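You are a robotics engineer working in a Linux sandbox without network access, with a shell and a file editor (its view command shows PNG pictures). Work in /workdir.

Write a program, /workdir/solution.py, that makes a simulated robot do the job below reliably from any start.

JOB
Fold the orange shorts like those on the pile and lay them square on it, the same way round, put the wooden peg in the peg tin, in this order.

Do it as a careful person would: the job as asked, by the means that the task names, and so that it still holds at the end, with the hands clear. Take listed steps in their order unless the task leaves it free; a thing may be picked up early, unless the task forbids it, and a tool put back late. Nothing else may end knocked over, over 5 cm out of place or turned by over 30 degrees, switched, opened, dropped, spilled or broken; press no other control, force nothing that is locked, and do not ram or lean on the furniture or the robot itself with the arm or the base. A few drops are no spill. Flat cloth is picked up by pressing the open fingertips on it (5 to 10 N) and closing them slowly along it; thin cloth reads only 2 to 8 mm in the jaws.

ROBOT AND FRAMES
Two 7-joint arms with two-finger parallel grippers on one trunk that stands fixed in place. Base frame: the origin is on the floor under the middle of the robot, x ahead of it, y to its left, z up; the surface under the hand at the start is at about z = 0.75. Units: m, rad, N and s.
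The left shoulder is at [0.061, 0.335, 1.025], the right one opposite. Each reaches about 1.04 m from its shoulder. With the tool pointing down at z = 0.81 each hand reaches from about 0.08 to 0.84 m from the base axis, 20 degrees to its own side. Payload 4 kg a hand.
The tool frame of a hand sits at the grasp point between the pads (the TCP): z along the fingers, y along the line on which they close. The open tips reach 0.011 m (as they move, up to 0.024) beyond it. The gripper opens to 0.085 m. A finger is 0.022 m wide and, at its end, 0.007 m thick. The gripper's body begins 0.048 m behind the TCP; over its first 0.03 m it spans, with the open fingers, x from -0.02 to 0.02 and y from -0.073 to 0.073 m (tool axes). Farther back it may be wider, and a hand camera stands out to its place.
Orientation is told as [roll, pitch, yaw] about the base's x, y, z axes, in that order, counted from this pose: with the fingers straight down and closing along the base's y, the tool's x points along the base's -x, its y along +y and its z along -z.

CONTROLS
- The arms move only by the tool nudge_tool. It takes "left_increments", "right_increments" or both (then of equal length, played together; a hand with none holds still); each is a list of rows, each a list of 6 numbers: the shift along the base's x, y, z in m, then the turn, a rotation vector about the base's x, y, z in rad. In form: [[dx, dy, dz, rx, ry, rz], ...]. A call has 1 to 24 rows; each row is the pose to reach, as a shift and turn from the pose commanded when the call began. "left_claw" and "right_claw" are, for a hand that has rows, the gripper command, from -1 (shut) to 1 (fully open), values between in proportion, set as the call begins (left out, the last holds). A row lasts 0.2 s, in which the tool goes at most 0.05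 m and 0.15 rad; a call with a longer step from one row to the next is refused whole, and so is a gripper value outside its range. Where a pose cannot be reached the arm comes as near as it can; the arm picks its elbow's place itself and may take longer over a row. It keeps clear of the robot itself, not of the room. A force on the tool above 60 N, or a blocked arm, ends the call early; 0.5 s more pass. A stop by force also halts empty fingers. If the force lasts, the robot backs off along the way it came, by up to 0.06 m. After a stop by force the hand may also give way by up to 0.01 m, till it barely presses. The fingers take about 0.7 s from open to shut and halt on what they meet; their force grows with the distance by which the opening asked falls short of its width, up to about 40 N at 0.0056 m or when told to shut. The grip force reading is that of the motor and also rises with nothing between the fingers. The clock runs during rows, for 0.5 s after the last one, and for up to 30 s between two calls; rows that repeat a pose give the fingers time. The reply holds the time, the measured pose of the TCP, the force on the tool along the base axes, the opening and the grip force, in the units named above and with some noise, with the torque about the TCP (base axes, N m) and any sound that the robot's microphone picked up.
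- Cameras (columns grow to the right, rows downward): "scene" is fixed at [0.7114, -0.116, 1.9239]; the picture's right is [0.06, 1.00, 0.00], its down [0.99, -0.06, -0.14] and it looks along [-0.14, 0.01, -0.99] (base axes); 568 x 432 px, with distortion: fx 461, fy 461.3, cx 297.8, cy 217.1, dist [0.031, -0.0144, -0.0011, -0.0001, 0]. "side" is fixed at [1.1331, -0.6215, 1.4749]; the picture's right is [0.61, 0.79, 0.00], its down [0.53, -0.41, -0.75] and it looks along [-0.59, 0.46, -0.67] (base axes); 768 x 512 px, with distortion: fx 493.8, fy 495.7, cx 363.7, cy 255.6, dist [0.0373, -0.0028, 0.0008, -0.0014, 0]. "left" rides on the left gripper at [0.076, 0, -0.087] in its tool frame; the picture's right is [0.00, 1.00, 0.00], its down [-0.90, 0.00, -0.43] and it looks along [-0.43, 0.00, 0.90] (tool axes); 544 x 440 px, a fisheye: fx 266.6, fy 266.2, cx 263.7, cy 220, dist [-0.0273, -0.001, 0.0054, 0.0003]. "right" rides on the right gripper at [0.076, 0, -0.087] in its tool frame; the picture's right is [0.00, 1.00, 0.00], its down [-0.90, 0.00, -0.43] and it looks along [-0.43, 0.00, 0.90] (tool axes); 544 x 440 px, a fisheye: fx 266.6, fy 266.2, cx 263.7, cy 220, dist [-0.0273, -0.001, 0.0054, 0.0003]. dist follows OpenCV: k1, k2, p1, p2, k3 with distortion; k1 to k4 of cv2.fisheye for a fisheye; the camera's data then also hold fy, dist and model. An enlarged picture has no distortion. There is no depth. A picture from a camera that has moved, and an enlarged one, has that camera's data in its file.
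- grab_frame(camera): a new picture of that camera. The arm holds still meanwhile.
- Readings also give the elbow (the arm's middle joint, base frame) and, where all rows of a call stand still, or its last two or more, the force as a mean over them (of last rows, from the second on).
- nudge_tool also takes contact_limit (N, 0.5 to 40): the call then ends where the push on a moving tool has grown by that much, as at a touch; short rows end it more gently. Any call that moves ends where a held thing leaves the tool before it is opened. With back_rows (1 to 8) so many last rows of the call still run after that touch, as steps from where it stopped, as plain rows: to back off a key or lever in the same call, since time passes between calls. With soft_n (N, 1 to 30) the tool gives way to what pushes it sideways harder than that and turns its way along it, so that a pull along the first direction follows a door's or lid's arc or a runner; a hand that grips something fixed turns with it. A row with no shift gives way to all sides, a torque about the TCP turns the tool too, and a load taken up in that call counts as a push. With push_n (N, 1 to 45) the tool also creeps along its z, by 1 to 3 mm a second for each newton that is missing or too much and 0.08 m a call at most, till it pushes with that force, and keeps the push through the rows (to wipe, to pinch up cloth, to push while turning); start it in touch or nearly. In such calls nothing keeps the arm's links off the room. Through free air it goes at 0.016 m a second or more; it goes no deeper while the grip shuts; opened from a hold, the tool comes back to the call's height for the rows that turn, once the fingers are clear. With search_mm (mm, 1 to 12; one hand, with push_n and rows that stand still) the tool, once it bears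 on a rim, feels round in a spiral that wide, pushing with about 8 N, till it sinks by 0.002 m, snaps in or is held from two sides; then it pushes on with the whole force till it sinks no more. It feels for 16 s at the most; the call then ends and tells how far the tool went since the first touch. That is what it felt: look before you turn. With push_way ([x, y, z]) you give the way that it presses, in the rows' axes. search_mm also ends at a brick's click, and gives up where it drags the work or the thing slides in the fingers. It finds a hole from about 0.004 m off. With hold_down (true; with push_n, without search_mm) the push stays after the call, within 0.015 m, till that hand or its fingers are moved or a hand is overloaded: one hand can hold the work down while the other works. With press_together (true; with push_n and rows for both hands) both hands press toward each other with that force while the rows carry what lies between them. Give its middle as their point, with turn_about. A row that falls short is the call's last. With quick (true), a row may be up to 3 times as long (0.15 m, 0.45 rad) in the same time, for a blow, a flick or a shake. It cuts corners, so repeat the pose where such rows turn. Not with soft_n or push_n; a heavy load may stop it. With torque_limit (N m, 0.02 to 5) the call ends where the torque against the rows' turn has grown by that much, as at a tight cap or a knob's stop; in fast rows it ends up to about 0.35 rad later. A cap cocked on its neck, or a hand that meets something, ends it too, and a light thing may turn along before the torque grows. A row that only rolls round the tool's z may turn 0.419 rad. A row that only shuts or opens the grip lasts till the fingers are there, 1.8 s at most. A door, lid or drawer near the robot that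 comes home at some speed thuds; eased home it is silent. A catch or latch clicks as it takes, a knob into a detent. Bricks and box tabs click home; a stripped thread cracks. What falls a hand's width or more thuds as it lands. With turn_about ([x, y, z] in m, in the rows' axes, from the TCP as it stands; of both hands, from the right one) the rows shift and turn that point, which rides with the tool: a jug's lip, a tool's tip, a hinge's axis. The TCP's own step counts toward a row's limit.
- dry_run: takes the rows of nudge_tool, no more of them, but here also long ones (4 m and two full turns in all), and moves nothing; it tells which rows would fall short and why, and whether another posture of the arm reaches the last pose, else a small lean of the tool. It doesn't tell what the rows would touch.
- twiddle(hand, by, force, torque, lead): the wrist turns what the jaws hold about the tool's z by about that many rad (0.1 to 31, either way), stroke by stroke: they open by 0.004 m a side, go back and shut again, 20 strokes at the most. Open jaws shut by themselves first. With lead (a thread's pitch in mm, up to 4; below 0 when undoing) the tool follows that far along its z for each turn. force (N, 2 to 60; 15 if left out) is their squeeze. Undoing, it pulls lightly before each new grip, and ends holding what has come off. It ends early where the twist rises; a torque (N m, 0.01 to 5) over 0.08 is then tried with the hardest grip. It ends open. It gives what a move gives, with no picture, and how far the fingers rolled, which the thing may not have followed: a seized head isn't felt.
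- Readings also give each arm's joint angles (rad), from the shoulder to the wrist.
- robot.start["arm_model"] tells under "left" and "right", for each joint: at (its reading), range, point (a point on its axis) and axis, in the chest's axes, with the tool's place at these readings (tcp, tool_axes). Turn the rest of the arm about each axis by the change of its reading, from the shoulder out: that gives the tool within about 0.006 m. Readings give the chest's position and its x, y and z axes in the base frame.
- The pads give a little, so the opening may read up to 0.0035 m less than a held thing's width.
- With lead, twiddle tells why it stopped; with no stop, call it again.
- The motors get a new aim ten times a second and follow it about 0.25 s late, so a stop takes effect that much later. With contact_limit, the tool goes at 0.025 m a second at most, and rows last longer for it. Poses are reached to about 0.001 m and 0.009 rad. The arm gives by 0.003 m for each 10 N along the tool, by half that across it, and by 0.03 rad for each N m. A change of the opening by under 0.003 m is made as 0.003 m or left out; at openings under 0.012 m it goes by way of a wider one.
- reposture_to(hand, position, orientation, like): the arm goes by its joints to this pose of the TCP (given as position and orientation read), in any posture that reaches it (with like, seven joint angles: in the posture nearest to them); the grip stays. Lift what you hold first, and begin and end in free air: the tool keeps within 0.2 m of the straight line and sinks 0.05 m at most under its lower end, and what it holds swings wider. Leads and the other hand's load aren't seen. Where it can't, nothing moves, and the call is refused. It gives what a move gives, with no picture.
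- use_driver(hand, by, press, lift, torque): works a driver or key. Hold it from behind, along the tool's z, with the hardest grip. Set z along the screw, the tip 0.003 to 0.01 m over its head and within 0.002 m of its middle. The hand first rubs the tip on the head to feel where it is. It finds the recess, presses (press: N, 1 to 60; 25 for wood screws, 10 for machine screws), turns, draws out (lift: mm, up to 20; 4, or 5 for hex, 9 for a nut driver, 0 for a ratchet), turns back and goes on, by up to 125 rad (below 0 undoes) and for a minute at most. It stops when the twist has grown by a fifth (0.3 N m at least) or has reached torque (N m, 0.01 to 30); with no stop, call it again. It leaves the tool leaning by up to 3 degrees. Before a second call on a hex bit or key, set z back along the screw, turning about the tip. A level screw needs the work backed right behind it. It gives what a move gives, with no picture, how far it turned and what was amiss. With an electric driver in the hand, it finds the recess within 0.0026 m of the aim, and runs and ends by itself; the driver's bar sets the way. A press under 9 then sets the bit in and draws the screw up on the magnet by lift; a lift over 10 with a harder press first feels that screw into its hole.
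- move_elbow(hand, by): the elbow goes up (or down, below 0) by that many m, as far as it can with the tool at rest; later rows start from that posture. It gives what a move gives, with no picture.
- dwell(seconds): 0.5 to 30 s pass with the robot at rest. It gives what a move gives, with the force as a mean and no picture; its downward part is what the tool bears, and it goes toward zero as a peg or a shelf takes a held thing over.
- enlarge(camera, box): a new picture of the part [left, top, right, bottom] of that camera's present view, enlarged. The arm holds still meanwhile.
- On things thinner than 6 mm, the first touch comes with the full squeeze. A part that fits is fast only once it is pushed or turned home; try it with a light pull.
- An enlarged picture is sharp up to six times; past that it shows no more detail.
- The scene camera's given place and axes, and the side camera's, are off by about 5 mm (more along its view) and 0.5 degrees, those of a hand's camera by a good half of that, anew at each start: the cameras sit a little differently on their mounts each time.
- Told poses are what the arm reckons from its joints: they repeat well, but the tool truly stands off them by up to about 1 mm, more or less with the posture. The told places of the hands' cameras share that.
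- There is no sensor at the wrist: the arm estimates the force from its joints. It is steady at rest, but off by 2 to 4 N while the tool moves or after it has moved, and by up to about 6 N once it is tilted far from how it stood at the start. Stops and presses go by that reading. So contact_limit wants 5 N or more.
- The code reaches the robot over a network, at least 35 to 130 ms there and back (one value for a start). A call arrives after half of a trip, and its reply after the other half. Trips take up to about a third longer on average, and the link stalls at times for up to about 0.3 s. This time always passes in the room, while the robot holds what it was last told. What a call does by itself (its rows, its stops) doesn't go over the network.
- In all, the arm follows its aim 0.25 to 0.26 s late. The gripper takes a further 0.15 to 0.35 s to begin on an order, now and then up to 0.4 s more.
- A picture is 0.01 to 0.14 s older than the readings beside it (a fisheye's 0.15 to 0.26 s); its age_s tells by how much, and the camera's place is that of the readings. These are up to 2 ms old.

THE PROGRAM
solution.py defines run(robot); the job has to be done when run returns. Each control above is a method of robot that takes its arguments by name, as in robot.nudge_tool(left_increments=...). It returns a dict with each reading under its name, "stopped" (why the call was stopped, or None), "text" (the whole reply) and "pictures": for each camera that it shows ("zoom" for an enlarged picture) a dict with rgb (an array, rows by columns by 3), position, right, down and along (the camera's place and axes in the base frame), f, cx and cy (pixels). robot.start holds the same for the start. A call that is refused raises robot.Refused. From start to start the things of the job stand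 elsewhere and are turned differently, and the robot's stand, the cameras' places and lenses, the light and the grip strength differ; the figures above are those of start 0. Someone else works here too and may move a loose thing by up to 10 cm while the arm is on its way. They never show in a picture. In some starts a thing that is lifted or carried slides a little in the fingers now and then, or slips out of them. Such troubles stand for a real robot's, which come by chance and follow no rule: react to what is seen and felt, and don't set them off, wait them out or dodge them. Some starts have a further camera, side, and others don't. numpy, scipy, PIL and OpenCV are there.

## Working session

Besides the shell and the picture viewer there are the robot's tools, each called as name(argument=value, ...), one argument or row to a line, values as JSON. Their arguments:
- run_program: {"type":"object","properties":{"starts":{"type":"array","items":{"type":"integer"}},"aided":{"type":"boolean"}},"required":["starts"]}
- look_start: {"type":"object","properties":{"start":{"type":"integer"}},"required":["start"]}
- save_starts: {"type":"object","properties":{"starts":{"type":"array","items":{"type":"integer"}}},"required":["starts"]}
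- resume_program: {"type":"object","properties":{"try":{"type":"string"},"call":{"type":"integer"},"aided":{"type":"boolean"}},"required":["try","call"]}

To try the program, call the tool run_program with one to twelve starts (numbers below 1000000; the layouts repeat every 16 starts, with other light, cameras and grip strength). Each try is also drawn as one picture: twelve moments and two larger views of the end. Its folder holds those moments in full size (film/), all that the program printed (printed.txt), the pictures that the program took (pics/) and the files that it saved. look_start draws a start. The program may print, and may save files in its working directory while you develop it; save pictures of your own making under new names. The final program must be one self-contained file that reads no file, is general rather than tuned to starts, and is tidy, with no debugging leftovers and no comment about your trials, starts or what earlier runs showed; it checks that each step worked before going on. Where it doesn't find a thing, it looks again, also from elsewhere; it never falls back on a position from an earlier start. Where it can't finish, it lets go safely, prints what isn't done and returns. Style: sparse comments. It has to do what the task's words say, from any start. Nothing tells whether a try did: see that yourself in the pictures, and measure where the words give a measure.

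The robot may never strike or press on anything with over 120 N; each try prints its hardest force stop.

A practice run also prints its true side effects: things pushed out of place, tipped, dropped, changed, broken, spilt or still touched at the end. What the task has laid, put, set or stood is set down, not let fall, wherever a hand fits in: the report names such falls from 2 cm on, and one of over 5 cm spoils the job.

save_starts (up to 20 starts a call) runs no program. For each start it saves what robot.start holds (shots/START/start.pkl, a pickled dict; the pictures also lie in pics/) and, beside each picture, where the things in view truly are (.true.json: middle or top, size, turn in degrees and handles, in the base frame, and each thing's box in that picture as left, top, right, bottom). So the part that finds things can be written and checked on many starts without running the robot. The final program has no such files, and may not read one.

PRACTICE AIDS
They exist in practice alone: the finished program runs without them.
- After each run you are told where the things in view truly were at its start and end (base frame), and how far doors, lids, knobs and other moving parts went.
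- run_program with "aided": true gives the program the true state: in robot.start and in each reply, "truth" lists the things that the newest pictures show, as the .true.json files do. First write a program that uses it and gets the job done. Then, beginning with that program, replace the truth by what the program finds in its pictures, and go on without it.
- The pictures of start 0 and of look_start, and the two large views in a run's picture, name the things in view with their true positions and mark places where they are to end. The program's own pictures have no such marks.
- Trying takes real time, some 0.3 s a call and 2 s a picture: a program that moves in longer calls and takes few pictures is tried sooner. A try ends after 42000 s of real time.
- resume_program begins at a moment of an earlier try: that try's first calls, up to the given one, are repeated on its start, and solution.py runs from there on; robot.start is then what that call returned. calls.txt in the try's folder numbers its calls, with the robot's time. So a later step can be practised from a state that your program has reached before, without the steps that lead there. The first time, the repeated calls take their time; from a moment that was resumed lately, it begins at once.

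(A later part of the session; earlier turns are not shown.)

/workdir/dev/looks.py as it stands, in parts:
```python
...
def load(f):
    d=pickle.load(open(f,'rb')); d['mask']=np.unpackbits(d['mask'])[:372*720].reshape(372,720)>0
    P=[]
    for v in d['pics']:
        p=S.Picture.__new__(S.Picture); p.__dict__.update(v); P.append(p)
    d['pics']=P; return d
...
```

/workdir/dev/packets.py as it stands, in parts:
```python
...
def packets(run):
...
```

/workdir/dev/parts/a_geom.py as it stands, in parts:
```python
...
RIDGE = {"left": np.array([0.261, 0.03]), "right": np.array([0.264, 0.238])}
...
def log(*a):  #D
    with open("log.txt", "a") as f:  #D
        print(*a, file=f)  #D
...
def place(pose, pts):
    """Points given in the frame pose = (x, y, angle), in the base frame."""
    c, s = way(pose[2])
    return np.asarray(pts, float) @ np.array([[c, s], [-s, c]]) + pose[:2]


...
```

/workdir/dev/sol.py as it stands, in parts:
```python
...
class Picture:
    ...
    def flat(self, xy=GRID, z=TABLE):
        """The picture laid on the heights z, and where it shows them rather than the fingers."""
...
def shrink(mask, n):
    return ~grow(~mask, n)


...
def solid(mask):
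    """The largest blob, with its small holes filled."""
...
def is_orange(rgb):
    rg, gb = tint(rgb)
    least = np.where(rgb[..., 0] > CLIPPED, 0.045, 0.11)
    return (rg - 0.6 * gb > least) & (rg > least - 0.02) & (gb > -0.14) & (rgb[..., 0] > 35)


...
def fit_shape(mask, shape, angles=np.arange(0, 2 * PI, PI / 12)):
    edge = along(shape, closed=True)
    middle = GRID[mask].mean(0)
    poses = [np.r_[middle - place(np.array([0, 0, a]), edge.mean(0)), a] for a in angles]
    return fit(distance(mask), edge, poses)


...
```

```bash
cd /workdir; sed -n 785,1220p solution.py
```

```text
    def park(self):
        for h in HANDS:
            self.rig.repose(h, parked(h))

    def unwind(self):
        """Brings an arm whose shoulder has wound itself round back to its usual posture."""
        wound = [h for h in HANDS if np.abs(self.rig.last[h + "_joint angles"])[[0, 2]].max() > 1.5]
        for h in wound:
            self.rig.repose(h, parked(h))
        return wound

    def floor(self, p):
        """The height that the fingertips must stay above to open at p."""
        by_tin = self.tin is not None and norm(p[:2] - self.tin[:2]) < 0.085
        return PILE_TOP - 0.008 if by_tin or sample(self.pile_dist, p[None, :2])[0] < 0.035 else TABLE

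    def grip_on(self, h, tip, cloth, closing=None, end=None, gap=0.045):
        """The best (cost, pose) to pinch at a tip, the fingers closing about along closing; end is (place, turn) ahead."""
        want = heading(tip.inward) if closing is None else heading(closing) - PI / 2
        middle = natural_yaw(h, tip.p)
        options = []
        for yaw in middle + wrap(want + np.radians(np.arange(0, 360, 15)) - middle):
            cost = (0.2 if closing is None else 0.6) * abs(wrap(2 * (yaw - want))) / 2 + 0.08 * abs(yaw - middle)
            if end is not None:
                cost += 0.8 * max(abs(yaw + end[1] - natural_yaw(h, end[0])) - 2.0, 0)
            if abs(yaw - middle) < 2.2:
                options.append((cost, yaw))
        spots = patch(tip.p, 0.07, 0.002).reshape(-1, 2)
        spots = spots[np.argsort(np.linalg.norm(spots - tip.p, axis=1))]
        for p in self.missed:
            spots = spots[np.linalg.norm(spots - p, axis=1) > 0.02]
        best = None
        for cost, yaw in sorted(options):
            if best and cost >= best[0]:
                break
            fingers = np.outer([1, -1], way(yaw + PI / 2)) * (gap / 2 + 0.003)
            on_cloth = sample(cloth.dist, spots[:, None] + fingers).max(1) < -0.007
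            swept = np.linspace(*(fingers * (1 + 0.02 / gap)), 5)
            beside = sample(self.pile_dist, spots[:, None] + np.vstack([swept + d * way(yaw) for d in (-0.011, 0.011)]))
            level = (beside.max(1) < -0.015) | (beside.min(1) > 0.006)
            if not (on_cloth & level).any():
                continue
            k = np.argmax(on_cloth & level)
            q = least_lean(h, spots[k], PILE_TOP if beside[k].max() < 0 else TABLE, yaw, gap)
            if q is not None:
                cost += norm(q[4:]) + 10 * max(norm(spots[k] - tip.p) - 0.04, 0)
                best = (cost, q) if best is None or cost < best[0] else best
        return best

    def pair(self, left, right, cloth, closing=None, gap=0.045):
        turn = -wrap(heading(left.p - right.p) - PI / 2)
        grips = {h: self.grip_on(h, t, cloth, closing, ((0.6, 0.2 * SIDE[h]), turn), gap) for h, t in zip(HANDS, (left, right))}
        if None in grips.values() or abs(turn) > 1.9:
            return None
        grips = {h: g[1] for h, g in grips.items()}
        return grips if arm_gap(grips) > 0.15 else None

    def press(self, grips, gaps, force=6):
        """Sets the fingertips on the cloth, feeling for it over the last stretch."""
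        rig = self.rig
        ways = {h: [parked(h)] * 3 for h in HANDS}
        for h, q in grips.items():
            start = rig.place(h)
            ways[h] = [pose(start + 0.6 * (q[:3] - start), max(start[2] - 0.2, 0.98), q[3], q[4:]),
                       raised(q, 0.1), raised(q, 0.045)]
        rig.go(ways, gaps=gaps)
        rig.go({h: raised(q, -0.001) for h, q in grips.items()}, contact_limit=6)
        rig.play({h: [rig.pose(h)] for h in grips}, push_n=force)

    def pinch(self, grips, gaps, force=6):
        """Presses the open fingertips on the cloth and shuts them."""
        rig = self.rig
        self.missed += [q[:2] for q in grips.values()]
        self.press(grips, gaps, force)
        rig.stay(dict.fromkeys(grips, 0.0), rows=2, push_n=force)
        self.check_held(grips)
        if len(grips) == 2:
            self.twist = {h: grips[h][3] - self.bar()[3] for h in HANDS}

    def check_held(self, hands, least=0.001):
        if any(self.rig.width(h) < least for h in hands):
            raise Trouble("the cloth is not in the fingers")

    def release(self, hands, brush=None):
        """Opens the hands and draws them back; with brush they first stroke the fold down that way."""
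        rig = self.rig
        self.left_at = [rig.place(h)[:2] for h in hands]
        rig.stay(dict.fromkeys(hands, 0.04))
        ways = {}
        for h in hands:
            q = rig.pose(h) if brush is None else shifted(rig.pose(h), brush)
            back = np.r_[-frame(q)[:, 2] if brush is None else UP, 0, 0, 0]
            ways[h] = [q, q + 0.03 * back, raised(q, 0.06) + 0.05 * back]
        rig.go(ways, speed=0.03)

    def let_go(self):
        """Lays whatever the hands still hold on the free part of the table, opens them and draws them back."""
        rig = self.rig
        holding = [h for h in HANDS if 0.001 < rig.width(h) < 0.02 and rig.place(h)[2] > 0.88]
        for attempt in range(3):
            try:
                if attempt == 0 and len(holding) == 1:
                    h = OTHER[holding[0]]
                    rig.go({h: [raised(rig.pose(h), 0.03), parked(h)]}, gaps={h: 0.04})
                    self.lay_strip(holding[0])
                elif attempt < 2 and holding:
                    rig.go({h: pose((0.74, self.site[1] + 0.12 * SIDE[h]), 0.85, rig.pose(h)[3]) for h in HANDS})
                    self.release(HANDS)
                    self.left_at = []
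                else:
                    rig.stay(dict.fromkeys(HANDS, 0.04))
                holding = []
                rig.go({h: raised(rig.pose(h), max(1.0 - rig.place(h)[2], 0)) for h in HANDS})
                return self.park()
            except Trouble:
                continue

    def bar(self):
        """The line between the hands: middle, direction, length."""
        left, right = self.rig.place("left"), self.rig.place("right")
        return np.r_[(left + right) / 2, PI / 2 + wrap(heading(left - right) - PI / 2), norm(left - right)]

    def carry(self, bars, splay=0.0, **options):
        """Takes the line between the hands through the bars, the tools turning with it; a sixth figure leans them back."""
        now = np.r_[self.bar(), 0]
        ways = {h: [] for h in HANDS}
        for goal in bars:
            goal = np.r_[goal, 0][:6]
            steps = 1 + int(abs(goal[3] - now[3]) / 0.4)
            for b in np.linspace(now, goal, steps + 1)[1:]:
                for h in HANDS:
                    out = b[:2] + SIDE[h] * b[4] / 2 * way(b[3]) - SHOULDER[h][:2]
                    b[:2] -= unit(out) * max(norm(out) - np.sqrt(1.0 - (b[2] - 1.025) ** 2), 0)
                for h in HANDS:
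                    p = b[:2] + SIDE[h] * b[4] / 2 * way(b[3])
                    middle = natural_yaw(h, p)
                    yaw = np.clip(b[3] + self.twist[h], middle - 2.45, middle + 2.45)
                    ways[h].append(pose(p, b[2], yaw, b[5] * way(b[3] - PI / 2) - SIDE[h] * splay * way(b[3])))
            now = goal
        self.rig.go(ways, **options)
        self.check_held(HANDS)

    def stretch(self, most):
        """Draws the hands apart until the cloth is taut; gives their distance."""
        rig = self.rig
        line = rig.place("left") - rig.place("right")
        step = unit(line[:2]) * max(most - norm(line), 0.002) / 2
        taut = rig.go({h: shifted(rig.pose(h), SIDE[h] * step) for h in HANDS}, speed=0.02, contact_limit=5)
        self.check_held(HANDS)
        return self.bar()[4] - 0.012 * taut

    def lay(self, end, angle, span, hang, drag, inward=True, floor=TABLE, lean=0.0, height=0.04, splay=0.0):
        """Lets the cloth, which hangs by (most, least), touch down and draws it out till the held edge is at end."""
        back = way(angle - PI / 2) * (1 if inward else -1)

        def bar(d, z, lean=0.0):
            return np.r_[end + d * back, floor + z, angle, span, lean]

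        most, least = hang
        first = most + drag + 0.05
        self.carry([bar(first - 0.12, most + 0.06)], splay)
        self.carry([bar(first, most + 0.04), bar(least + drag - 0.02, least - 0.03), bar(least - 0.08, least - 0.065),
                    bar(0.05, height + 0.035, lean), bar(0, height, lean)], splay)

    # Spreading

    def lift_span(self, cloth, z, span):
        now = self.bar()
        first = now[:2] + 0.7 * (cloth.middle - now[:2])
        self.carry([[min(first[0], 0.72), 0.8 * first[1], 1.1, (now[3] + PI / 2) / 2, min(now[4], span)],
                    [0.68, self.site[1], z, PI / 2, span]])

    def lay_strip(self, h):
        """Hangs the shorts from one hand and lays them out in a strip across the far part of the table."""
        rig, s = self.rig, SIDE[h]
        pile = place(self.pile, FOLDED)
        x = float(np.clip(pile[:, 0].max() + 0.14, 0.8, 0.85))
        y = max(0.48 * s, pile[:, 1].min() + 0.03)
        top, q = np.array([0.52, y - 0.52 * s]), rig.pose(h)
        rig.go({h: [pose(q[:2] + 0.3 * (top - q[:2]), max(q[2], 1.15), q[3]), pose(top, 1.47, natural_yaw(h, top))]}, rest=2)
        self.check_held([h])
        way_down = (((x - 0.02, y - 0.58 * s), 1.3), ((x, y - 0.36 * s), 1.15), ((x, y), 0.8))
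        rig.go({h: [pose(p, z, natural_yaw(h, p)) for p, z in way_down]})
        self.release([h])

    def lay_by_ends(self, grips, cloth):
        """Hangs the shorts from two far corners and lays them out toward the far edge."""
        self.pinch(grips, dict.fromkeys(HANDS, 0.045))
        self.lift_span(cloth, 1.33, min(self.bar()[4], 0.64))
        taut = self.stretch(0.7)
        span = taut - np.interp(taut, (0.5, 0.62), (0.01, 0.075))
        drag = np.clip(0.48 - self.site[0], 0.02, 0.08)
        self.lay(np.array([0.9, self.site[1]]), PI / 2, span, (0.43, 0.41), drag, inward=False)
        self.release(HANDS)

    def lay_by_waist(self, cloth, lie):
        """Hangs the shorts from the ends of the waistband and lays them out, waistband near."""
        u, v = way(lie[2]), way(lie[2] + PI / 2)
        corners = [cloth.corner(place(lie, WAIST * [1, s]), unit(s * v - u)) for s in (1, -1)]
        grips = self.pair(*corners, cloth, u, 0.04)
        if not grips:
            return False
        self.begin("waist")
        self.pinch(grips, dict.fromkeys(HANDS, 0.04))
        span = min(self.bar()[4] + 0.02, 0.352)
        self.lift_span(cloth, 1.3, span)
        end = place(self.site, [0.025, 0])
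        floor = max(self.floor(p) for p in place(self.site, [[0.03, 0.17], [0.03, -0.17]]))
        self.lay(end, self.site[2] + PI / 2, span, (0.455, 0.43), np.clip(0.47 - end[0], 0.03, 0.1), lean=0.2,
                 height=floor - TABLE + 0.045)
        self.release(HANDS)
        return True

    def spread(self, cloth):
        """Takes the shorts by what hung lowest: with the corner opposite if that is far enough off, else alone."""
        opposite = {t: max(cloth.tips, key=lambda o: norm(o.p - t.p)) for t in cloth.tips}
        rank, lowest, enough = {t: t.cover for t in cloth.tips}, cloth.tips, 0.6
        if self.left_at and cloth.tips:
            line = along(self.left_at * 2, 0.03)
            depth = {t: np.linalg.norm(line - t.p, axis=1).min() for t in cloth.tips}
            rank = {t: -2 * d for t, d in depth.items()}
            lowest = [t for t in sorted(cloth.tips, key=rank.get) if depth[t] > max(0.2, max(depth.values()) - 0.08)]
            enough = 0.42 if len(self.left_at) == 2 else 0.51 if self.repeated("strip", 3) else 0.57
        if not self.repeated("ends", 3):
            for t in lowest[:3]:
                if norm(opposite[t].p - t.p) > enough and self.take_ends(cloth, t, opposite[t]):
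                    return
        grips = [(rank[t], h, self.grip_on(h, t, cloth)) for t in sorted(cloth.tips, key=rank.get)[:4] for h in HANDS]
        options = [(order + 0.1 * grip[0], h, grip[1]) for order, h, grip in grips if grip]
        _, h, q = min(options or self.inner_grips(cloth), key=lambda o: o[0])
        self.begin("strip")
        self.pinch({h: q}, {h: 0.045})
        self.lay_strip(h)

    def inner_grips(self, cloth):
        spots = GRID[cloth.dist < -0.03][::150]
        grips = [(h, self.grip_on(h, Tip(p, way(0), 1), cloth)) for h in HANDS
                 for p in sorted(spots, key=lambda p: norm(p - SHOULDER[h][:2]))[:4]]
        options = [(grip[0], h, grip[1]) for h, grip in grips if grip]
        if not options:
            raise Trouble("the shorts are out of reach")
        return options

    def take_ends(self, cloth, *ends):
        grips = self.pair(*sorted(ends, key=lambda t: -t.p[1]), cloth)
        if grips:
            self.begin("ends")
            self.lay_by_ends(grips, cloth)
        return bool(grips)

    # Folding

    def close_legs(self, lie, middle, width):
        """Wipes one leg toward the other, so that the open fingers can span both inseams."""
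        for s in (1, -1) if middle[1] > 0 else (-1, 1):
            q = least_lean("right", place(lie, [LEG_WIPE, middle[1] + s * (width[1] / 2 + 0.03)]), TABLE, lie[2] + PI, 0.02)
            if q is not None:
                self.slits.append(place(lie, np.c_[[LEG_GRIP, LEG_WIPE], middle - s * (width / 2 - 0.003)]))
                self.press({"right": q}, {"right": 0.02})
                shift = -s * (width[1] - 0.01) * way(lie[2] + PI / 2)
                self.rig.go({"right": shifted(self.rig.pose("right"), shift)}, speed=0.015, push_n=6)
                self.rig.go({"right": raised(self.rig.pose("right"), 0.08)})
                return True
        return False

    def raise_ridge(self, grips, gaps):
        """Pinches deep and hard, through all the layers, and draws them up into a ridge between the hands."""
        self.pinch(grips, gaps, force=10)
        self.rig.go({h: raised(self.rig.pose(h), 0.07) for h in HANDS}, speed=0.035, rest=2)
        self.check_held(HANDS, 0.0029)

    def halve(self, cloth, lie, line):
        """Lifts the open shorts along their middle, so that the halves hang together, and lays them down so."""
        middle, width = np.transpose([cloth.slit(lie, u, np.interp(u, *line.T)) for u in (LEG_GRIP, LEG_WIPE)])
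        if width[0] > 0.03 and width[1] < 0.135 and len(self.slits) < 2 and self.close_legs(lie, middle, width):
            return True
        if width[0] > 0.045:
            return False
        self.begin("halve")
        gaps = {"left": 0.07, "right": min(0.06 + width[0], 0.085)}
        waist = np.c_[np.arange(0.015, 0.07, 0.003), np.full(19, 0.004)]
        depth = np.max([sample(cloth.dist, place(lie, waist + [0, v])) for v in (-0.04, 0.04)], axis=0)
        waist = waist[np.argmax(depth <= max(-0.016, depth.min()))]
        spots = {"left": place(lie, waist), "right": place(lie, [LEG_GRIP, middle[0]])}
        grips = roomiest(spots, dict.fromkeys(HANDS, lie[2] + PI), TABLE, gaps)
        self.raise_ridge(grips, gaps)
        self.lay_half(waist[0])
        return True

    def lay_half(self, waist):
        """Lays down the halved shorts, which the left hand holds that far from the waistband's edge."""
        now, site = self.bar(), self.half_site
        ends = place(site, [[waist, 0.025], [LEG_GRIP, 0.04]])
        span = norm(ends[0] - ends[1]) + 0.005
        self.carry([np.r_[now[:2], 0.95, now[3], span], np.r_[now[:2], 1.1, now[3], span], np.r_[0.66, now[1], 1.12, 2.2, span]])
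        self.lay(ends.mean(0), heading(ends[0] - ends[1]), span, (0.25, 0.168), 0.07, lean=0.6)
        self.release(HANDS, -0.055 * way(site[2] + PI / 2))
        self.left_at = self.left_at[:1]

    def ridge_grips(self, lie, gaps):
        """Poses to pinch the halved shorts at both ends of the cross fold, as far apart as the arms allow."""
        turn = wrap(self.pile[2] + PI - lie[2])
        spots, yaws = {}, {}
        for h, end in zip(HANDS, place(self.pile, RIDGE_LAID)):
            spots[h] = place(lie, RIDGE[h])
            yaws[h] = min((lie[2] + PI / 2 + k * PI for k in range(-2, 4)),
                          key=lambda a: max(abs(a - natural_yaw(h, spots[h])), abs(a + turn - natural_yaw(h, end))))
        return roomiest(spots, yaws, TABLE + 0.004, gaps)

    def lay_on_pile(self, lie):
        """Lifts the halved shorts by the line of the cross fold and lays them on the pile, waistband on top."""
        self.begin("pile")
        self.find_pile()
        gaps = dict.fromkeys(HANDS, 0.07)
        self.raise_ridge(self.ridge_grips(lie, gaps), gaps)
        now, ends = self.bar(), place(self.pile, RIDGE_LAID)
        span, angle = norm(ends[0] - ends[1]), heading(ends[0] - ends[1])
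        self.carry([np.r_[now[:2], 0.92, now[3], span], np.r_[now[:2], 1.1, (now[3] + angle) / 2, span]], 0.2, speed=0.035)
        self.lay(ends.mean(0), angle, span, (0.25, 0.17), 0.06, floor=PILE_TOP, lean=0.55, height=0.048, splay=0.2)
        self.packets += 1
        self.release(HANDS, -0.05 * way(self.pile[2]))
        self.left_at = self.left_at[:1]

    def square_on_pile(self):
        """Measures the shorts on the pile from over two opposite corners, so that each edge is seen straight down."""
        corners = place(self.pile, PILE_BOX)
        views = []
        for corner in corners[::2]:
            self.rig.go({"right": over(corner, 0.5), "left": parked("left")}, gaps=dict.fromkeys(HANDS, 0.085))
            picture = self.rig.zoom("right", corners, 0.07, PILE_TOP)
            views.append(picture.flat(z=PILE_TOP + 0.005))
        mask = solid(agreed(views, is_orange) & (self.pile_dist < 0.06))
        if not mask.any():
            return False
        uv = local(self.pile, GRID[mask])
        beyond = np.array([PILE_BOX.min(0) - uv.min(0), uv.max(0) - PILE_BOX.max(0)])
        short, out = strays(mask, place(self.pile, FOLDED))
        excess = max(beyond.max() - 0.011, -beyond.min() - 0.02, np.abs(beyond.sum(0)).max() - 0.017, short - 0.02, out - 0.022)
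        return excess < np.interp(self.packets, (1, 2, 4), (0, 0.001, 0.005)) and not self.pile_moved(views, 0.008)

    def begin(self, move):
        self.moves.append(move)
        self.slits = []

    def repeated(self, move, times):
        return self.moves[-times:] == [move] * times

    def advance(self, cloth):
        """Makes the next move toward the folded shorts, by how they lie."""
        if cloth.area < 0.135:
            lie, misfit = fit_shape(cloth.mask, HALF, self.half_site[2] + np.array([-0.2, 0, 0.2]))
            short, out = strays(cloth.mask, place(lie, HALF))
            if misfit < 0.27 and short < 0.025 and out < 0.035 and not self.repeated("pile", 2):
                return self.lay_on_pile(lie)
        else:
            lie, misfit = min((cloth.waist(near) for near in (self.site, np.array([0.47, self.site[1], 0]))), key=lambda f: f[1])
            rows = cloth.between_legs(lie)
            crotch = len(rows) > 0 and 0.25 <= rows[0, 0] <= 0.34
            laid = self.moves[-1] == "waist"
            if laid and misfit < 0.3 and cloth.area > 0.185 and (self.slits or crotch and rows[-1, 0] > 0.42):
                if self.halve(cloth, lie, local(lie, self.slits[-1]) if self.slits else rows[:, :2]):
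                    return
            waistband = misfit < (0.37 if crotch or laid else 0.15)
            if waistband and not self.repeated("waist", 3) and self.lay_by_waist(cloth, lie):
                return
        self.spread(cloth)

    def fold_shorts(self):
        for turn in range(90):
            try:
                if self.site is None:
                    self.survey()
                if self.moves[-1] == "pile":
                    if self.square_on_pile():
                        return
                    if turn > 70:
                        break
                self.advance(self.look_at_cloth())
                self.missed = []
            except Trouble as trouble:
                self.let_go()
        raise Trouble("they would not lie flat and square")

    # The peg

    def take_peg(self, peg):
        rig = self.rig
        middle = natural_yaw("left", peg)
        grip = touching(peg[:2], TABLE, middle + wrap(2 * (peg[2] - middle)) / 2, 0, 0.036)
        rig.go({"left": [raised(grip, 0.1), raised(grip, 0.045)]}, gaps={"left": 0.036})
        if rig.go({"left": raised(grip, 0.003)}, contact_limit=6):
            rig.go({"left": raised(rig.pose("left"), 0.003)})
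        rig.stay({"left": 0.0})
        if not 0.007 < rig.width("left") < 0.026:
            raise Trouble("the peg is not in the fingers")
        return grip[2]

    def set_peg(self, z):
        rig = self.rig
        middle = natural_yaw("left", self.tin)
        drop = pose(self.tin, z + 0.004, middle + wrap(2 * (self.tin[2] - middle)) / 2)
        q = rig.pose("left")
        rig.go({"left": [raised(q, z + 0.048 - q[2]), raised(drop, 0.044)]}, speed=0.03)
        if rig.width("left") < 0.007:
            raise Trouble("the peg slipped out")
        rig.go({"left": drop}, contact_limit=5)
        rig.stay({"left": 0.028})
        rig.go({"left": raised(drop, 0.08)})

    def put_peg(self):
        rig = self.rig
        for _ in range(8):
            try:
                peg, inside = peg_in(self.find_tin(), self.tin)
                if inside:
                    return
                if peg is None:
                    self.find_peg()
                self.set_peg(self.take_peg(self.peg if peg is None else peg))
            except Trouble as trouble:
                if 0.007 < rig.width("left") < 0.026:
                    rig.go({"left": raised(rig.pose("left"), TABLE + 0.02 - rig.place("left")[2])}, contact_limit=5)
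                rig.stay({"left": 0.03})
                rig.go({"left": raised(rig.pose("left"), max(0.95 - rig.place("left")[2], 0))})
        raise Trouble("it would not go in")


def run(robot):
    job = Job(robot)
    steps = ((job.fold_shorts, "the shorts are not folded on the pile"), (job.put_peg, "the peg is not in the tin"))
    for step, lack in steps:
        try:
            step()
        except Trouble as trouble:
            print(f"Not done: {lack}: {trouble}.")
            job.let_go()
```

```bash
cd /workdir; cat dev/packets.py; python3 dev/packets.py 033 032 2>&1 | tail -70
```

```text
import sys,glob,json; sys.path.insert(0,'/workdir/dev')
import numpy as np,cv2,sol as S,pickle
from final_check import pic
np.set_printoptions(linewidth=220,suppress=True)
def packets(run):
    fs=sorted(glob.glob(f'/workdir/runs/{run}/pics/*_zoom.png'),key=lambda f:int(f.split('/')[-1].split('_')[0]))
    J=[json.load(open(f[:-3]+'json')) for f in fs]
    ok=[1.17<j['position'][2]<1.31 and j['position'][1]<0.06 for j in J]
    for i in range(9,len(J)-2):
        if all(ok[i:i+3]) and J[i]['f']<250 and J[i+1]['f']>260 and J[i+2]['f']>260:
            G=pic(fs[i]); green=S.solid(S.agreed([G.flat(z=S.PILE_TOP)],S.is_green)&(S.GRID[...,0]>0.22))
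            pile,mis=S.fit_shape(green,S.FOLDED); dist=S.distance(S.paint(S.place(pile,S.PILE_BOX)))-0.004
            P=[pic(f) for f in fs[i+1:i+3]]; views=[p.flat(z=S.PILE_TOP+0.005) for p in P]
            mask=S.solid(S.agreed(views,S.is_orange)&(dist<0.06))
            if mask.any(): yield pile,mask,P,pic(fs[i-1]),fs[i]
if __name__=='__main__':
  out=[]
  for r in sorted(sum((glob.glob(f'/workdir/runs/{a}_*') for a in sys.argv[1:]),[]),key=lambda r:int(r.split('start')[1])%16):
    run=r.split('/')[-1]
    for pile,mask,P,H,f in packets(run):
        uv=S.local(pile,S.GRID[mask]); beyond=np.array([S.PILE_BOX.min(0)-uv.min(0),uv.max(0)-S.PILE_BOX.max(0)])
        short,o=S.strays(mask,S.place(pile,S.FOLDED)); ex=max(beyond.max()-0.011,-beyond.min()-0.02,np.abs(beyond.sum(0)).max()-0.017,short-0.02,o-0.022)
        fit,mis=S.fit_shape(mask,S.FOLDED,[pile[2]]); c=S.FOLDED.mean(0); d=S.local(pile,S.place(fit,c))-c; s2,o2=S.strays(mask,S.place(fit,S.FOLDED))
        u,v=uv.T; cf=v[(u>0.01)&(u<0.05)].max(); cn=v[u>0.21].max() if (u>0.21).any() else np.nan
        print('%2d %-14s'%(int(run.split('start')[1])%16,run),'beyond %4.0f %4.0f %4.0f %4.0f'%tuple(1000*beyond.ravel()),'short %2.0f out %2.0f ex %3.0f | du %3.0f dv %3.0f deg %4.1f mis %.2f short %2.0f out %2.0f | crease %3.0f %3.0f'%(1000*short,1000*o,1000*ex,*(1000*d),np.degrees(S.wrap(fit[2]-pile[2])),mis,1000*s2,1000*o2,1000*cf,1000*cn))
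        out.append(dict(run=run,pile=pile,mask=np.packbits(mask),ex=ex,f=f))
  pickle.dump(out,open('/tmp/packets.pkl','wb'))
 0 032_start5024  beyond   -1   -1   11   -9 short 14 out 14 ex   0 | du   5 dv  -6 deg  1.0 mis 0.20 short 14 out 11 | crease  -4  -6
 2 032_start50    beyond    6  -19    8    6 short 21 out 16 ex   1 | du   6 dv  -1 deg  6.7 mis 0.34 short 20 out 13 | crease -20  11
 3 032_start5011  beyond    5    1    9   -6 short 21 out 14 ex   1 | du  -6 dv -11 deg -3.2 mis 0.20 short 12 out 11 | crease  -1 -15
 4 033_start100   beyond   -1   -9   -3  -10 short 13 out 19 ex   2 | du   1 dv  -6 deg  1.5 mis 0.14 short  6 out 15 | crease  -9  -7
 4 033_start100   beyond    2   -6   -4  -10 short 18 out 19 ex  -1 | du  -1 dv  -7 deg  0.6 mis 0.16 short 11 out 19 | crease -12  -5
 4 032_start5028  beyond    7    2    3   -6 short 14 out 10 ex  -4 | du  -7 dv  -9 deg -2.7 mis 0.10 short  9 out  8 | crease  -1 -12
 5 033_start101   beyond    7   -6   -6   -8 short 14 out 15 ex  -3 | du  -8 dv  -7 deg -2.9 mis 0.13 short  8 out 16 | crease  -3 -12
 5 032_start5013  beyond   13    3    4   -2 short 15 out 16 ex   2 | du -12 dv  -6 deg -4.7 mis 0.11 short 13 out  9 | crease   3 -13
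 7 033_start103   beyond    3   -6    5   -6 short 10 out 22 ex   0 | du  -2 dv  -7 deg -1.0 mis 0.14 short  9 out 24 | crease  -1  -3
 7 032_start55    beyond    8    4   -3    4 short 12 out 17 ex  -3 | du  -5 dv   0 deg -1.0 mis 0.17 short 13 out 15 | crease   9   1
 8 033_start104   beyond   -2  -12    6   12 short 15 out 16 ex   1 | du   7 dv   6 deg  3.6 mis 0.15 short 17 out  6 | crease   1  17
 8 033_start104   beyond   -3   -2    6   -3 short  9 out 11 ex  -5 | du   4 dv  -2 deg -0.2 mis 0.10 short  8 out  6 | crease   2   2
 8 032_start5000  beyond   -1    2   -1  -10 short 14 out 11 ex  -6 | du  -2 dv  -7 deg -0.5 mis 0.08 short  9 out  4 | crease  -5 -11
10 033_start106   beyond    1  -13    4   -7 short 10 out 13 ex   3 | du  -2 dv  -5 deg -1.2 mis 0.11 short 10 out 12 | crease  -2  -9
10 033_start106   beyond    3    2    6  -13 short 14 out 16 ex  -5 | du  -2 dv -10 deg -1.2 mis 0.14 short  8 out 18 | crease  -9 -11
10 032_start58    beyond   -4   -9   10   11 short 29 out 14 ex   9 | du   4 dv  -3 deg  0.9 mis 0.29 short 29 out 16 | crease -28  16
10 032_start5034  beyond   -4    0    5    5 short 21 out 12 ex   1 | du   4 dv   1 deg  1.4 mis 0.18 short 19 out 11 | crease   1  10
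11 033_start107   beyond    5  -19   -7   13 short 20 out 32 ex  10 | du   1 dv   8 deg  5.6 mis 0.11 short 13 out 26 | crease  -0  18
11 033_start107   beyond    5   -7   -5   10 short 22 out 14 ex   2 | du  -1 dv   3 deg  4.0 mis 0.12 short 13 out  9 | crease   1  15
11 033_start107   beyond    5  -20   -2    8 short 15 out 12 ex   0 | du   1 dv   4 deg  3.2 mis 0.16 short 14 out  9 | crease  -2  13
12 033_start108   beyond   -7   -4   13   -1 short 11 out 19 ex   2 | du   6 dv  -1 deg  0.7 mis 0.16 short 12 out 11 | crease   2   4
12 033_start108   beyond   -7  -12   13   -1 short 29 out 19 ex   9 | du  10 dv  -1 deg  1.5 mis 0.30 short 24 out  9 | crease -25   4
12 033_start108   beyond   -2   -9   11   -6 short 24 out 24 ex   4 | du   7 dv  -8 deg  3.9 mis 0.30 short 13 out 16 | crease -23  -1
12 033_start108   beyond   -2  -14    6  -16 short 27 out 24 ex  13 | du   7 dv -17 deg  2.8 mis 0.31 short 23 out 14 | crease -26 -11
12 033_start108   beyond   -8   -4   16  -26 short 28 out 20 ex  13 | du  11 dv -21 deg -0.7 mis 0.29 short 18 out  9 | crease -21 -21
12 033_start108   beyond   -3   -4    7   -9 short 27 out 12 ex   7 | du   6 dv -11 deg  2.8 mis 0.25 short 14 out  9 | crease -26  -4
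12 033_start108   beyond   -3   -9   47   46 short 29 out 50 ex  36 | du  -0 dv  -2 deg -0.5 mis 0.38 short 28 out 52 | crease -19  51
12 033_start108   beyond   -8   -5    7   -2 short 13 out 11 ex  -4 | du   5 dv  -1 deg  0.7 mis 0.09 short 13 out  6 | crease   2   0
12 032_start5020  beyond   -7   -1   17  -18 short 24 out 21 ex   6 | du   7 dv -12 deg  0.4 mis 0.28 short 14 out 16 | crease -14 -13
13 033_start109   beyond    1   -2    4   -8 short 11 out  9 ex  -7 | du  -1 dv  -6 deg  0.5 mis 0.14 short  6 out 10 | crease  -5  -3
14 033_start110   beyond    2    6    5   -7 short 11 out 24 ex   2 | du  -1 dv  -7 deg  1.1 mis 0.22 short 10 out 26 | crease -11  -2
14 033_start110   beyond    2   -1    4   -7 short 21 out 14 ex   1 | du   5 dv  -8 deg  4.0 mis 0.22 short 15 out  9 | crease -20  -2
```

```bash
cd /workdir; cat dev/build.py; cat dev/exp.py; cat dev/harness.py; cat dev/story.py; cat /tmp/ed.py; nproc
```

```text
import sys,re,glob
src=''.join(open(f).read() for f in sorted(glob.glob('/workdir/dev/parts/*.py')))
open('/workdir/dev/sol.py','w').write(src)
if 'final' in sys.argv:
    src=''.join(l for l in src.splitlines(True) if not l.rstrip().endswith('#D'))
    src=re.sub(r'\n{4,}','\n\n\n',src).rstrip()+'\n'
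if 'dry' in sys.argv:
    src="import sys\nsys.path.insert(0,'/workdir/dev')\nfrom dry import run\n"
open('/workdir/solution.py','w').write(src)
print(len(src.splitlines()),'lines')
import sys,subprocess
# exp.py run look file [NAME=value ...]
subprocess.run(['python3','/workdir/dev/build.py'],stdout=subprocess.DEVNULL)
src=open('/workdir/dev/sol.py').read()+'\nRUN="/workdir/runs/%s"\nLOOK=%s\n'%(sys.argv[1],sys.argv[2])+open('/workdir/dev/harness.py').read()+open(sys.argv[3]).read()+'\n'+'\n'.join(sys.argv[4:])+'\n'
compile(src,'x','exec'); open('/workdir/solution.py','w').write(src)


# ---- experiment harness ----
import json
SNAP = [0]
def lens_of(cam):
    d = json.load(open(RUN + "/pics/000_%s.json" % cam)); d["rgb"] = cv2.imread(RUN + "/pics/000_%s.png" % cam)
    return d
def snap(rig, tag, p=None, r=0.26, cams=("side", "scene", "left", "right")):
    if p is None:
        p = (rig.place("left") + rig.place("right")) / 2 - [0, 0, 0.05]
    SNAP[0] += 1
    for cam in cams:
        if cam in HANDS:
            rgb = rig.robot.enlarge(camera=cam, box=[104, 0, 424, 320])["pictures"]["zoom"]["rgb"]
        else:
            d = lens_of(cam); v = np.array([d["right"], d["down"], d["along"]]) @ (p - d["position"])
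            c = d["f"] * v[:2] / v[2] + [d["cx"], d["cy"]]; k = d["f"] * r / v[2]
            size = np.array(d["rgb"].shape[1::-1]); k = min(k, size.min() / 2 - 2); c = np.clip(c, k, size - 1 - k)
            rgb = rig.robot.enlarge(camera=cam, box=[int(b) for b in np.r_[c - k, c + k]])["pictures"]["zoom"]["rgb"]
        cv2.imwrite("snap%02d_%s_%s.png" % (SNAP[0], tag, cam), np.asarray(rgb)[..., ::-1])
def restore(robot, k):
    d = pickle.load(open(RUN + "/look%02d.pkl" % k, "rb"))
    class R:
        def __getattr__(self, n): return getattr(robot, n)
    r = R(); r.start = dict(robot.start); r.start["pictures"] = {h: lens_of(h) for h in HANDS}
    job = Job(r)
    for n in ("pile", "tin", "peg", "site", "half_site", "moves", "left_at"): setattr(job, n, d[n])
    job.pile_dist = distance(paint(place(job.pile, PILE_BOX))) - 0.004
    job.rig.camera_off = d["off"]
    P = []
    for v in d["pics"]:
        p = Picture.__new__(Picture); p.__dict__.update(v); P.append(p)
    mask = np.unpackbits(d["mask"])[:372 * 720].reshape(372, 720) > 0
    return job, Cloth([job.top_view(p) for p in P], grow(mask, 20))
def measure_half(job):
    cloth = job.look_at_cloth()
    lie, misfit = fit_shape(cloth.mask, HALF, job.half_site[2] + np.array([-0.2, 0, 0.2]))
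    short, out = strays(cloth.mask, place(lie, HALF))
    cr = sample(cloth.dist, place(lie, np.array([[0.02, 0], [0.12, 0], [0.2, 0], [0.27, 0], [0.44, 0.048]])))
    print("RESULT misfit %.2f short %.3f out %.3f bulge %.3f" % (misfit, short, out, (cr[0] + cr[4]) / 2 - cr[1:4].mean()), (1000 * cr).round())
    return cloth, lie
import sys,glob,json; sys.path.insert(0,'/workdir/dev')
import numpy as np,cv2,sol as S
from final_check import pic
def story(run):
    fs=sorted(glob.glob(f'/workdir/runs/{run}/pics/*_zoom.png'),key=lambda f:int(f.split('/')[-1].split('_')[0]))
    J=[json.load(open(f[:-3]+'json')) for f in fs]; out=[]; i=0
    while i<len(J):
        z=J[i]['position'][2]
        if z>1.32 and i+3<len(J) and all(j['position'][2]>1.32 for j in J[i:i+4]): out.append(('look',fs[i+2:i+4])); i+=4
        elif 1.2<z<1.3 and J[i]['position'][1]<0.06 and J[i]['f']>300 and i>8 and i+1<len(J) and J[i+1]['f']>300 and 1.2<J[i+1]['position'][2]<1.3: out.append(('pile',fs[i:i+2])); i+=2
        else: i+=1
    return out
if __name__=='__main__':
    size,cols=int(sys.argv[1]),int(sys.argv[2]); ims=[]
    for run in sys.argv[3:]:
        for k,(kind,f) in enumerate(story(run)):
            p=pic(f[0 if kind=='pile' else 1]); r,v=p.flat(); m=S.solid(S.is_orange(r)&v); pts=S.GRID[m] if m.any() else S.GRID[150:151,360]; c=(pts.min(0)+pts.max(0))/2
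            half=0.22 if kind=='pile' else 0.38
            im=np.ascontiguousarray(cv2.resize(p.flat(S.patch(c,half,2*half/size),0.787 if kind=='pile' else 0.753)[0],(size,size))[...,::-1])
            cv2.putText(im,'%d %s'%(k+1,'PILE' if kind=='pile' else ''),(2,13),0,0.5,(255,255,0),2); ims.append(im)
    ims+=[ims[0]*0]*(-len(ims)%cols); cv2.imwrite('/tmp/s.png',np.vstack([np.hstack(ims[i:i+cols]) for i in range(0,len(ims),cols)]))
import re
def sub(f,a,b,n=1):
    s=open(f).read(); assert s.count(a)==n,(f,a,s.count(a)); open(f,'w').write(s.replace(a,b))
def between(f,a,b,new):
    s=open(f).read(); i=s.index(a); j=s.index(b,i); open(f,'w').write(s[:i]+new+s[j:])
A,B,C,D,X=['/workdir/dev/parts/'+n for n in ('a_geom.py','b_see.py','c_rig.py','d_job.py','x_dev.py')]
2
```

```bash
cd /workdir; python3 dev/story.py 240 7 033_start103 033_start109
```

```text
(no output)
```

View /tmp/s.png

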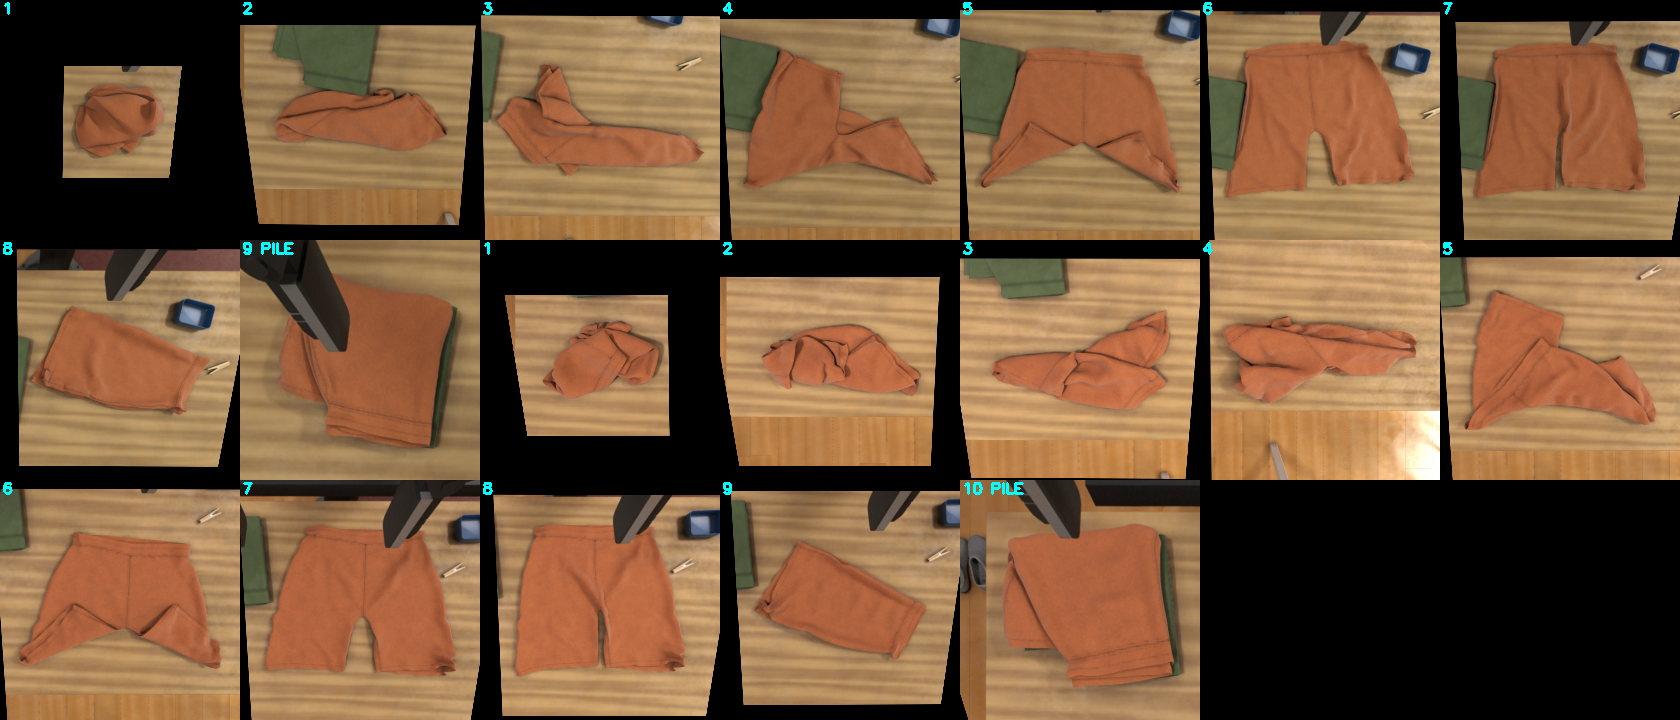

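```bash
cd /workdir; cat > /tmp/sm.py <<'E'
import sys,glob; sys.path.insert(0,'/workdir/dev')
import numpy as np,cv2,sol as S,pickle
from packets import packets
ims=[];data=[]
for r in sorted(glob.glob('/workdir/runs/033_*')+glob.glob('/workdir/runs/032_*')):
    run=r.split('/')[-1]
    for pile,mask,P,H,f in packets(run):
        res=0.001
        uu,vv=np.meshgrid(np.arange(-0.03,0.30,res),np.arange(-0.33,0.03,res),indexing='ij')
        xy=S.place(pile,np.stack([uu,vv],-1).reshape(-1,2)).reshape(uu.shape+(2,))
        V=[p.flat(xy,S.PILE_TOP+0.012) for p in P]
        data.append((run,V))
pickle.dump(data,open('/tmp/sm.pkl','wb'))
print(len(data))
E
python3 /tmp/sm.py
cat > /tmp/sm2.py <<'E'
import sys; sys.path.insert(0,'/workdir/dev')
import numpy as np,cv2,sol as S,pickle
data=pickle.load(open('/tmp/sm.pkl','rb')); ims=[]
res=0.001
uu,vv=np.meshgrid(np.arange(-0.03,0.30,res),np.arange(-0.33,0.03,res),indexing='ij')
for run,V in data:
    rgb,valid=V[0]
    m=S.shrink(S.is_orange(rgb)&valid,10)&(uu>0.02)&(uu<0.25)&(vv<-0.015)&(vv>-0.235+0.33*uu)
    L=np.log(rgb[...,1].astype(np.float32)+10); w=m.astype(np.float32)
    g=lambda s: cv2.GaussianBlur(L*w,(0,0),s)/np.maximum(cv2.GaussianBlur(w,(0,0),s),1e-3)
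    d=(g(3)-g(12))*m
    sc=(1000*np.sqrt((d[m]**2).mean()),1000*np.percentile(np.abs(d[m]),98)) if m.any() else (0,0)
    im=np.ascontiguousarray(rgb[...,::-1]); 
    im=cv2.resize(im,(240,220),interpolation=cv2.INTER_AREA)
    cv2.putText(im,'%s %.0f %.0f'%(run[9:],*sc),(2,13),0,0.5,(255,255,0),2); ims.append(im)
cols=7; ims+=[ims[0]*0]*(-len(ims)%cols); cv2.imwrite('/tmp/s.png',np.vstack([np.hstack(ims[i:i+cols]) for i in range(0,len(ims),cols)]))
E
python3 /tmp/sm2.py
```

```text
32
```

View /tmp/s.png

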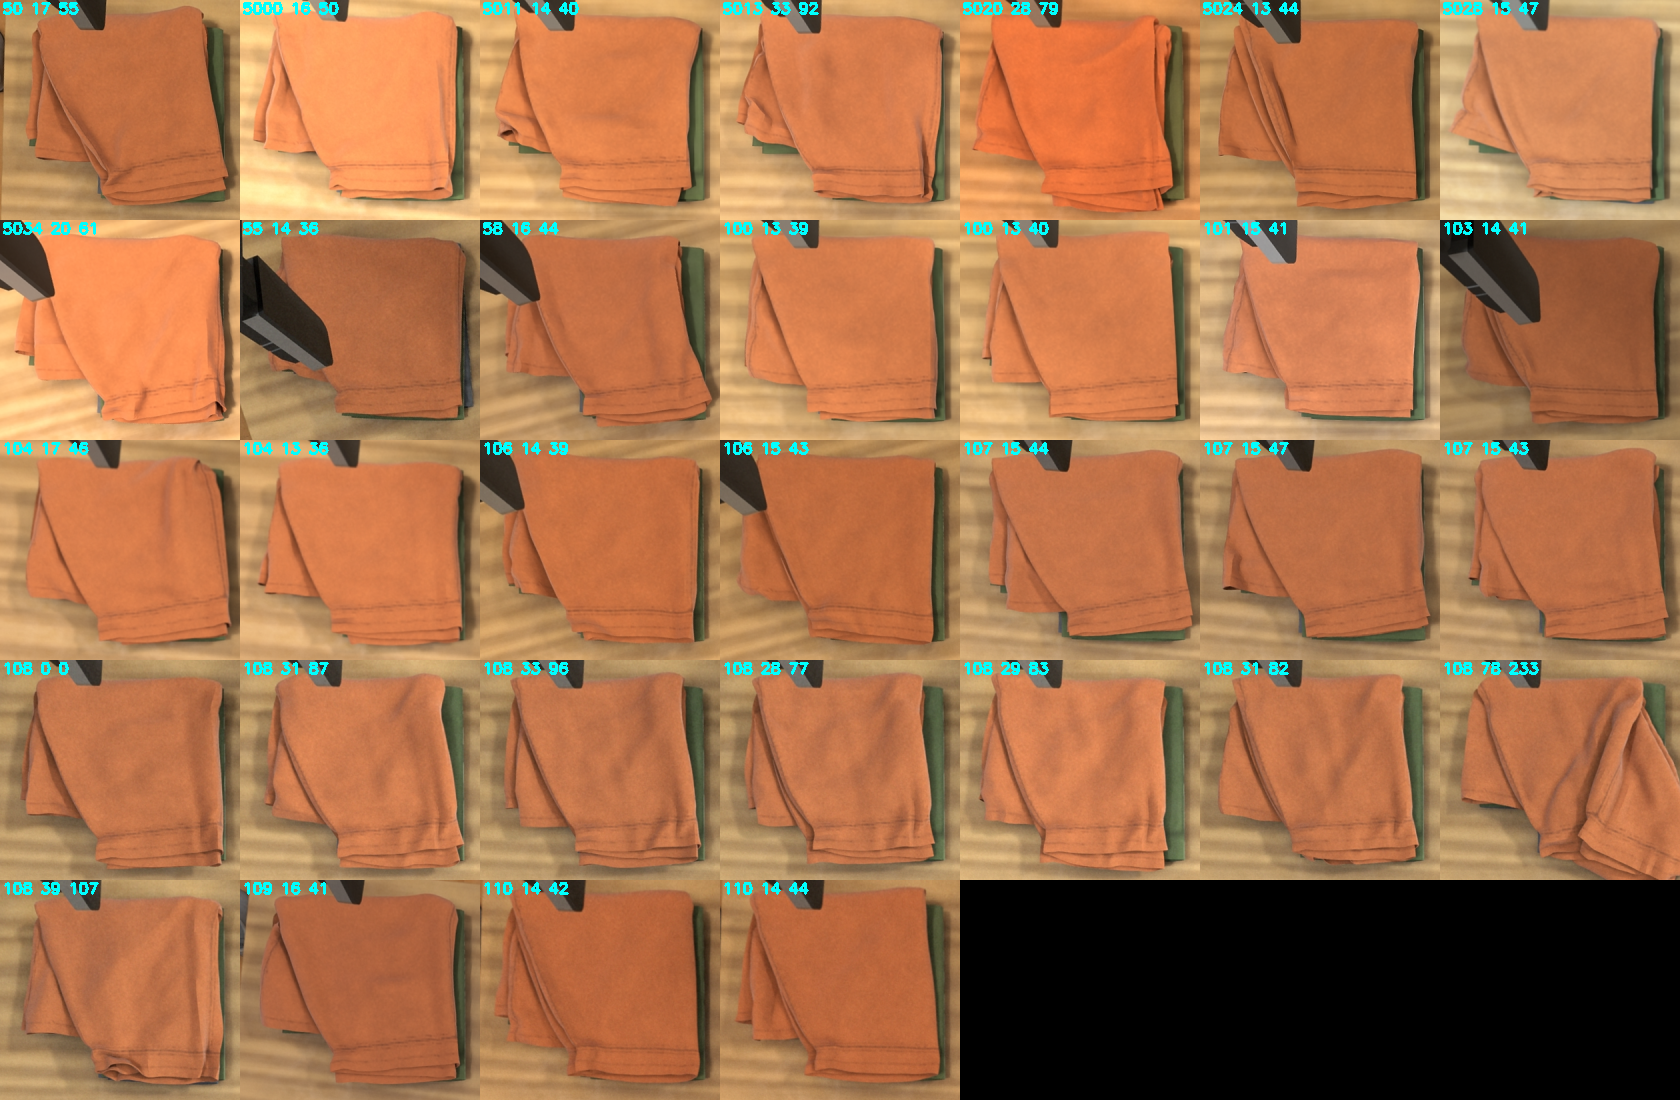

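```bash
cd /workdir; cat > /tmp/hv.py <<'E'
import sys,glob; sys.path.insert(0,'/workdir/dev')
import numpy as np,cv2,sol as S,pickle
from packets import packets
ims=[]
for run in sys.argv[1:]:
    for pile,mask,P,H,f in packets(run):
        r,v=H.flat(z=0.753); m=S.solid(S.is_orange(r)&v)
        lie,mis=S.fit_shape(m,S.HALF)
        res=0.0013
        uu,vv=np.meshgrid(np.arange(-0.03,0.50,res),np.arange(-0.04,0.325,res),indexing='ij')
        xy=S.place(lie,np.stack([uu,vv],-1).reshape(-1,2)).reshape(uu.shape+(2,))
        im=np.ascontiguousarray(H.flat(xy,0.757)[0][...,::-1])
        px=lambda p:(np.round((np.atleast_2d(p)-[-0.03,-0.04])/res)[:,::-1]).astype(np.int32)
        cv2.polylines(im,[px(S.HALF)],True,(255,255,255),1)
        for h in S.HANDS:
            for d in (-0.035,0.035): cv2.circle(im,tuple(px(S.RIDGE[h]+[d,0])[0]),4,(255,0,0),-1)
        cv2.putText(im,'%s %.2f (%.2f %.2f %.0f)'%(run[9:],mis,lie[0],lie[1],np.degrees(lie[2])),(2,13),0,0.5,(255,255,0),2); ims.append(im)
cols=6; ims+=[ims[0]*0]*(-len(ims)%cols); cv2.imwrite('/tmp/s.png',np.vstack([np.hstack(ims[i:i+cols]) for i in range(0,len(ims),cols)]))
E
python3 /tmp/hv.py 033_start108 032_start5020 033_start100 033_start101 033_start109 033_start104 033_start107
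```

```text
(no output)
```

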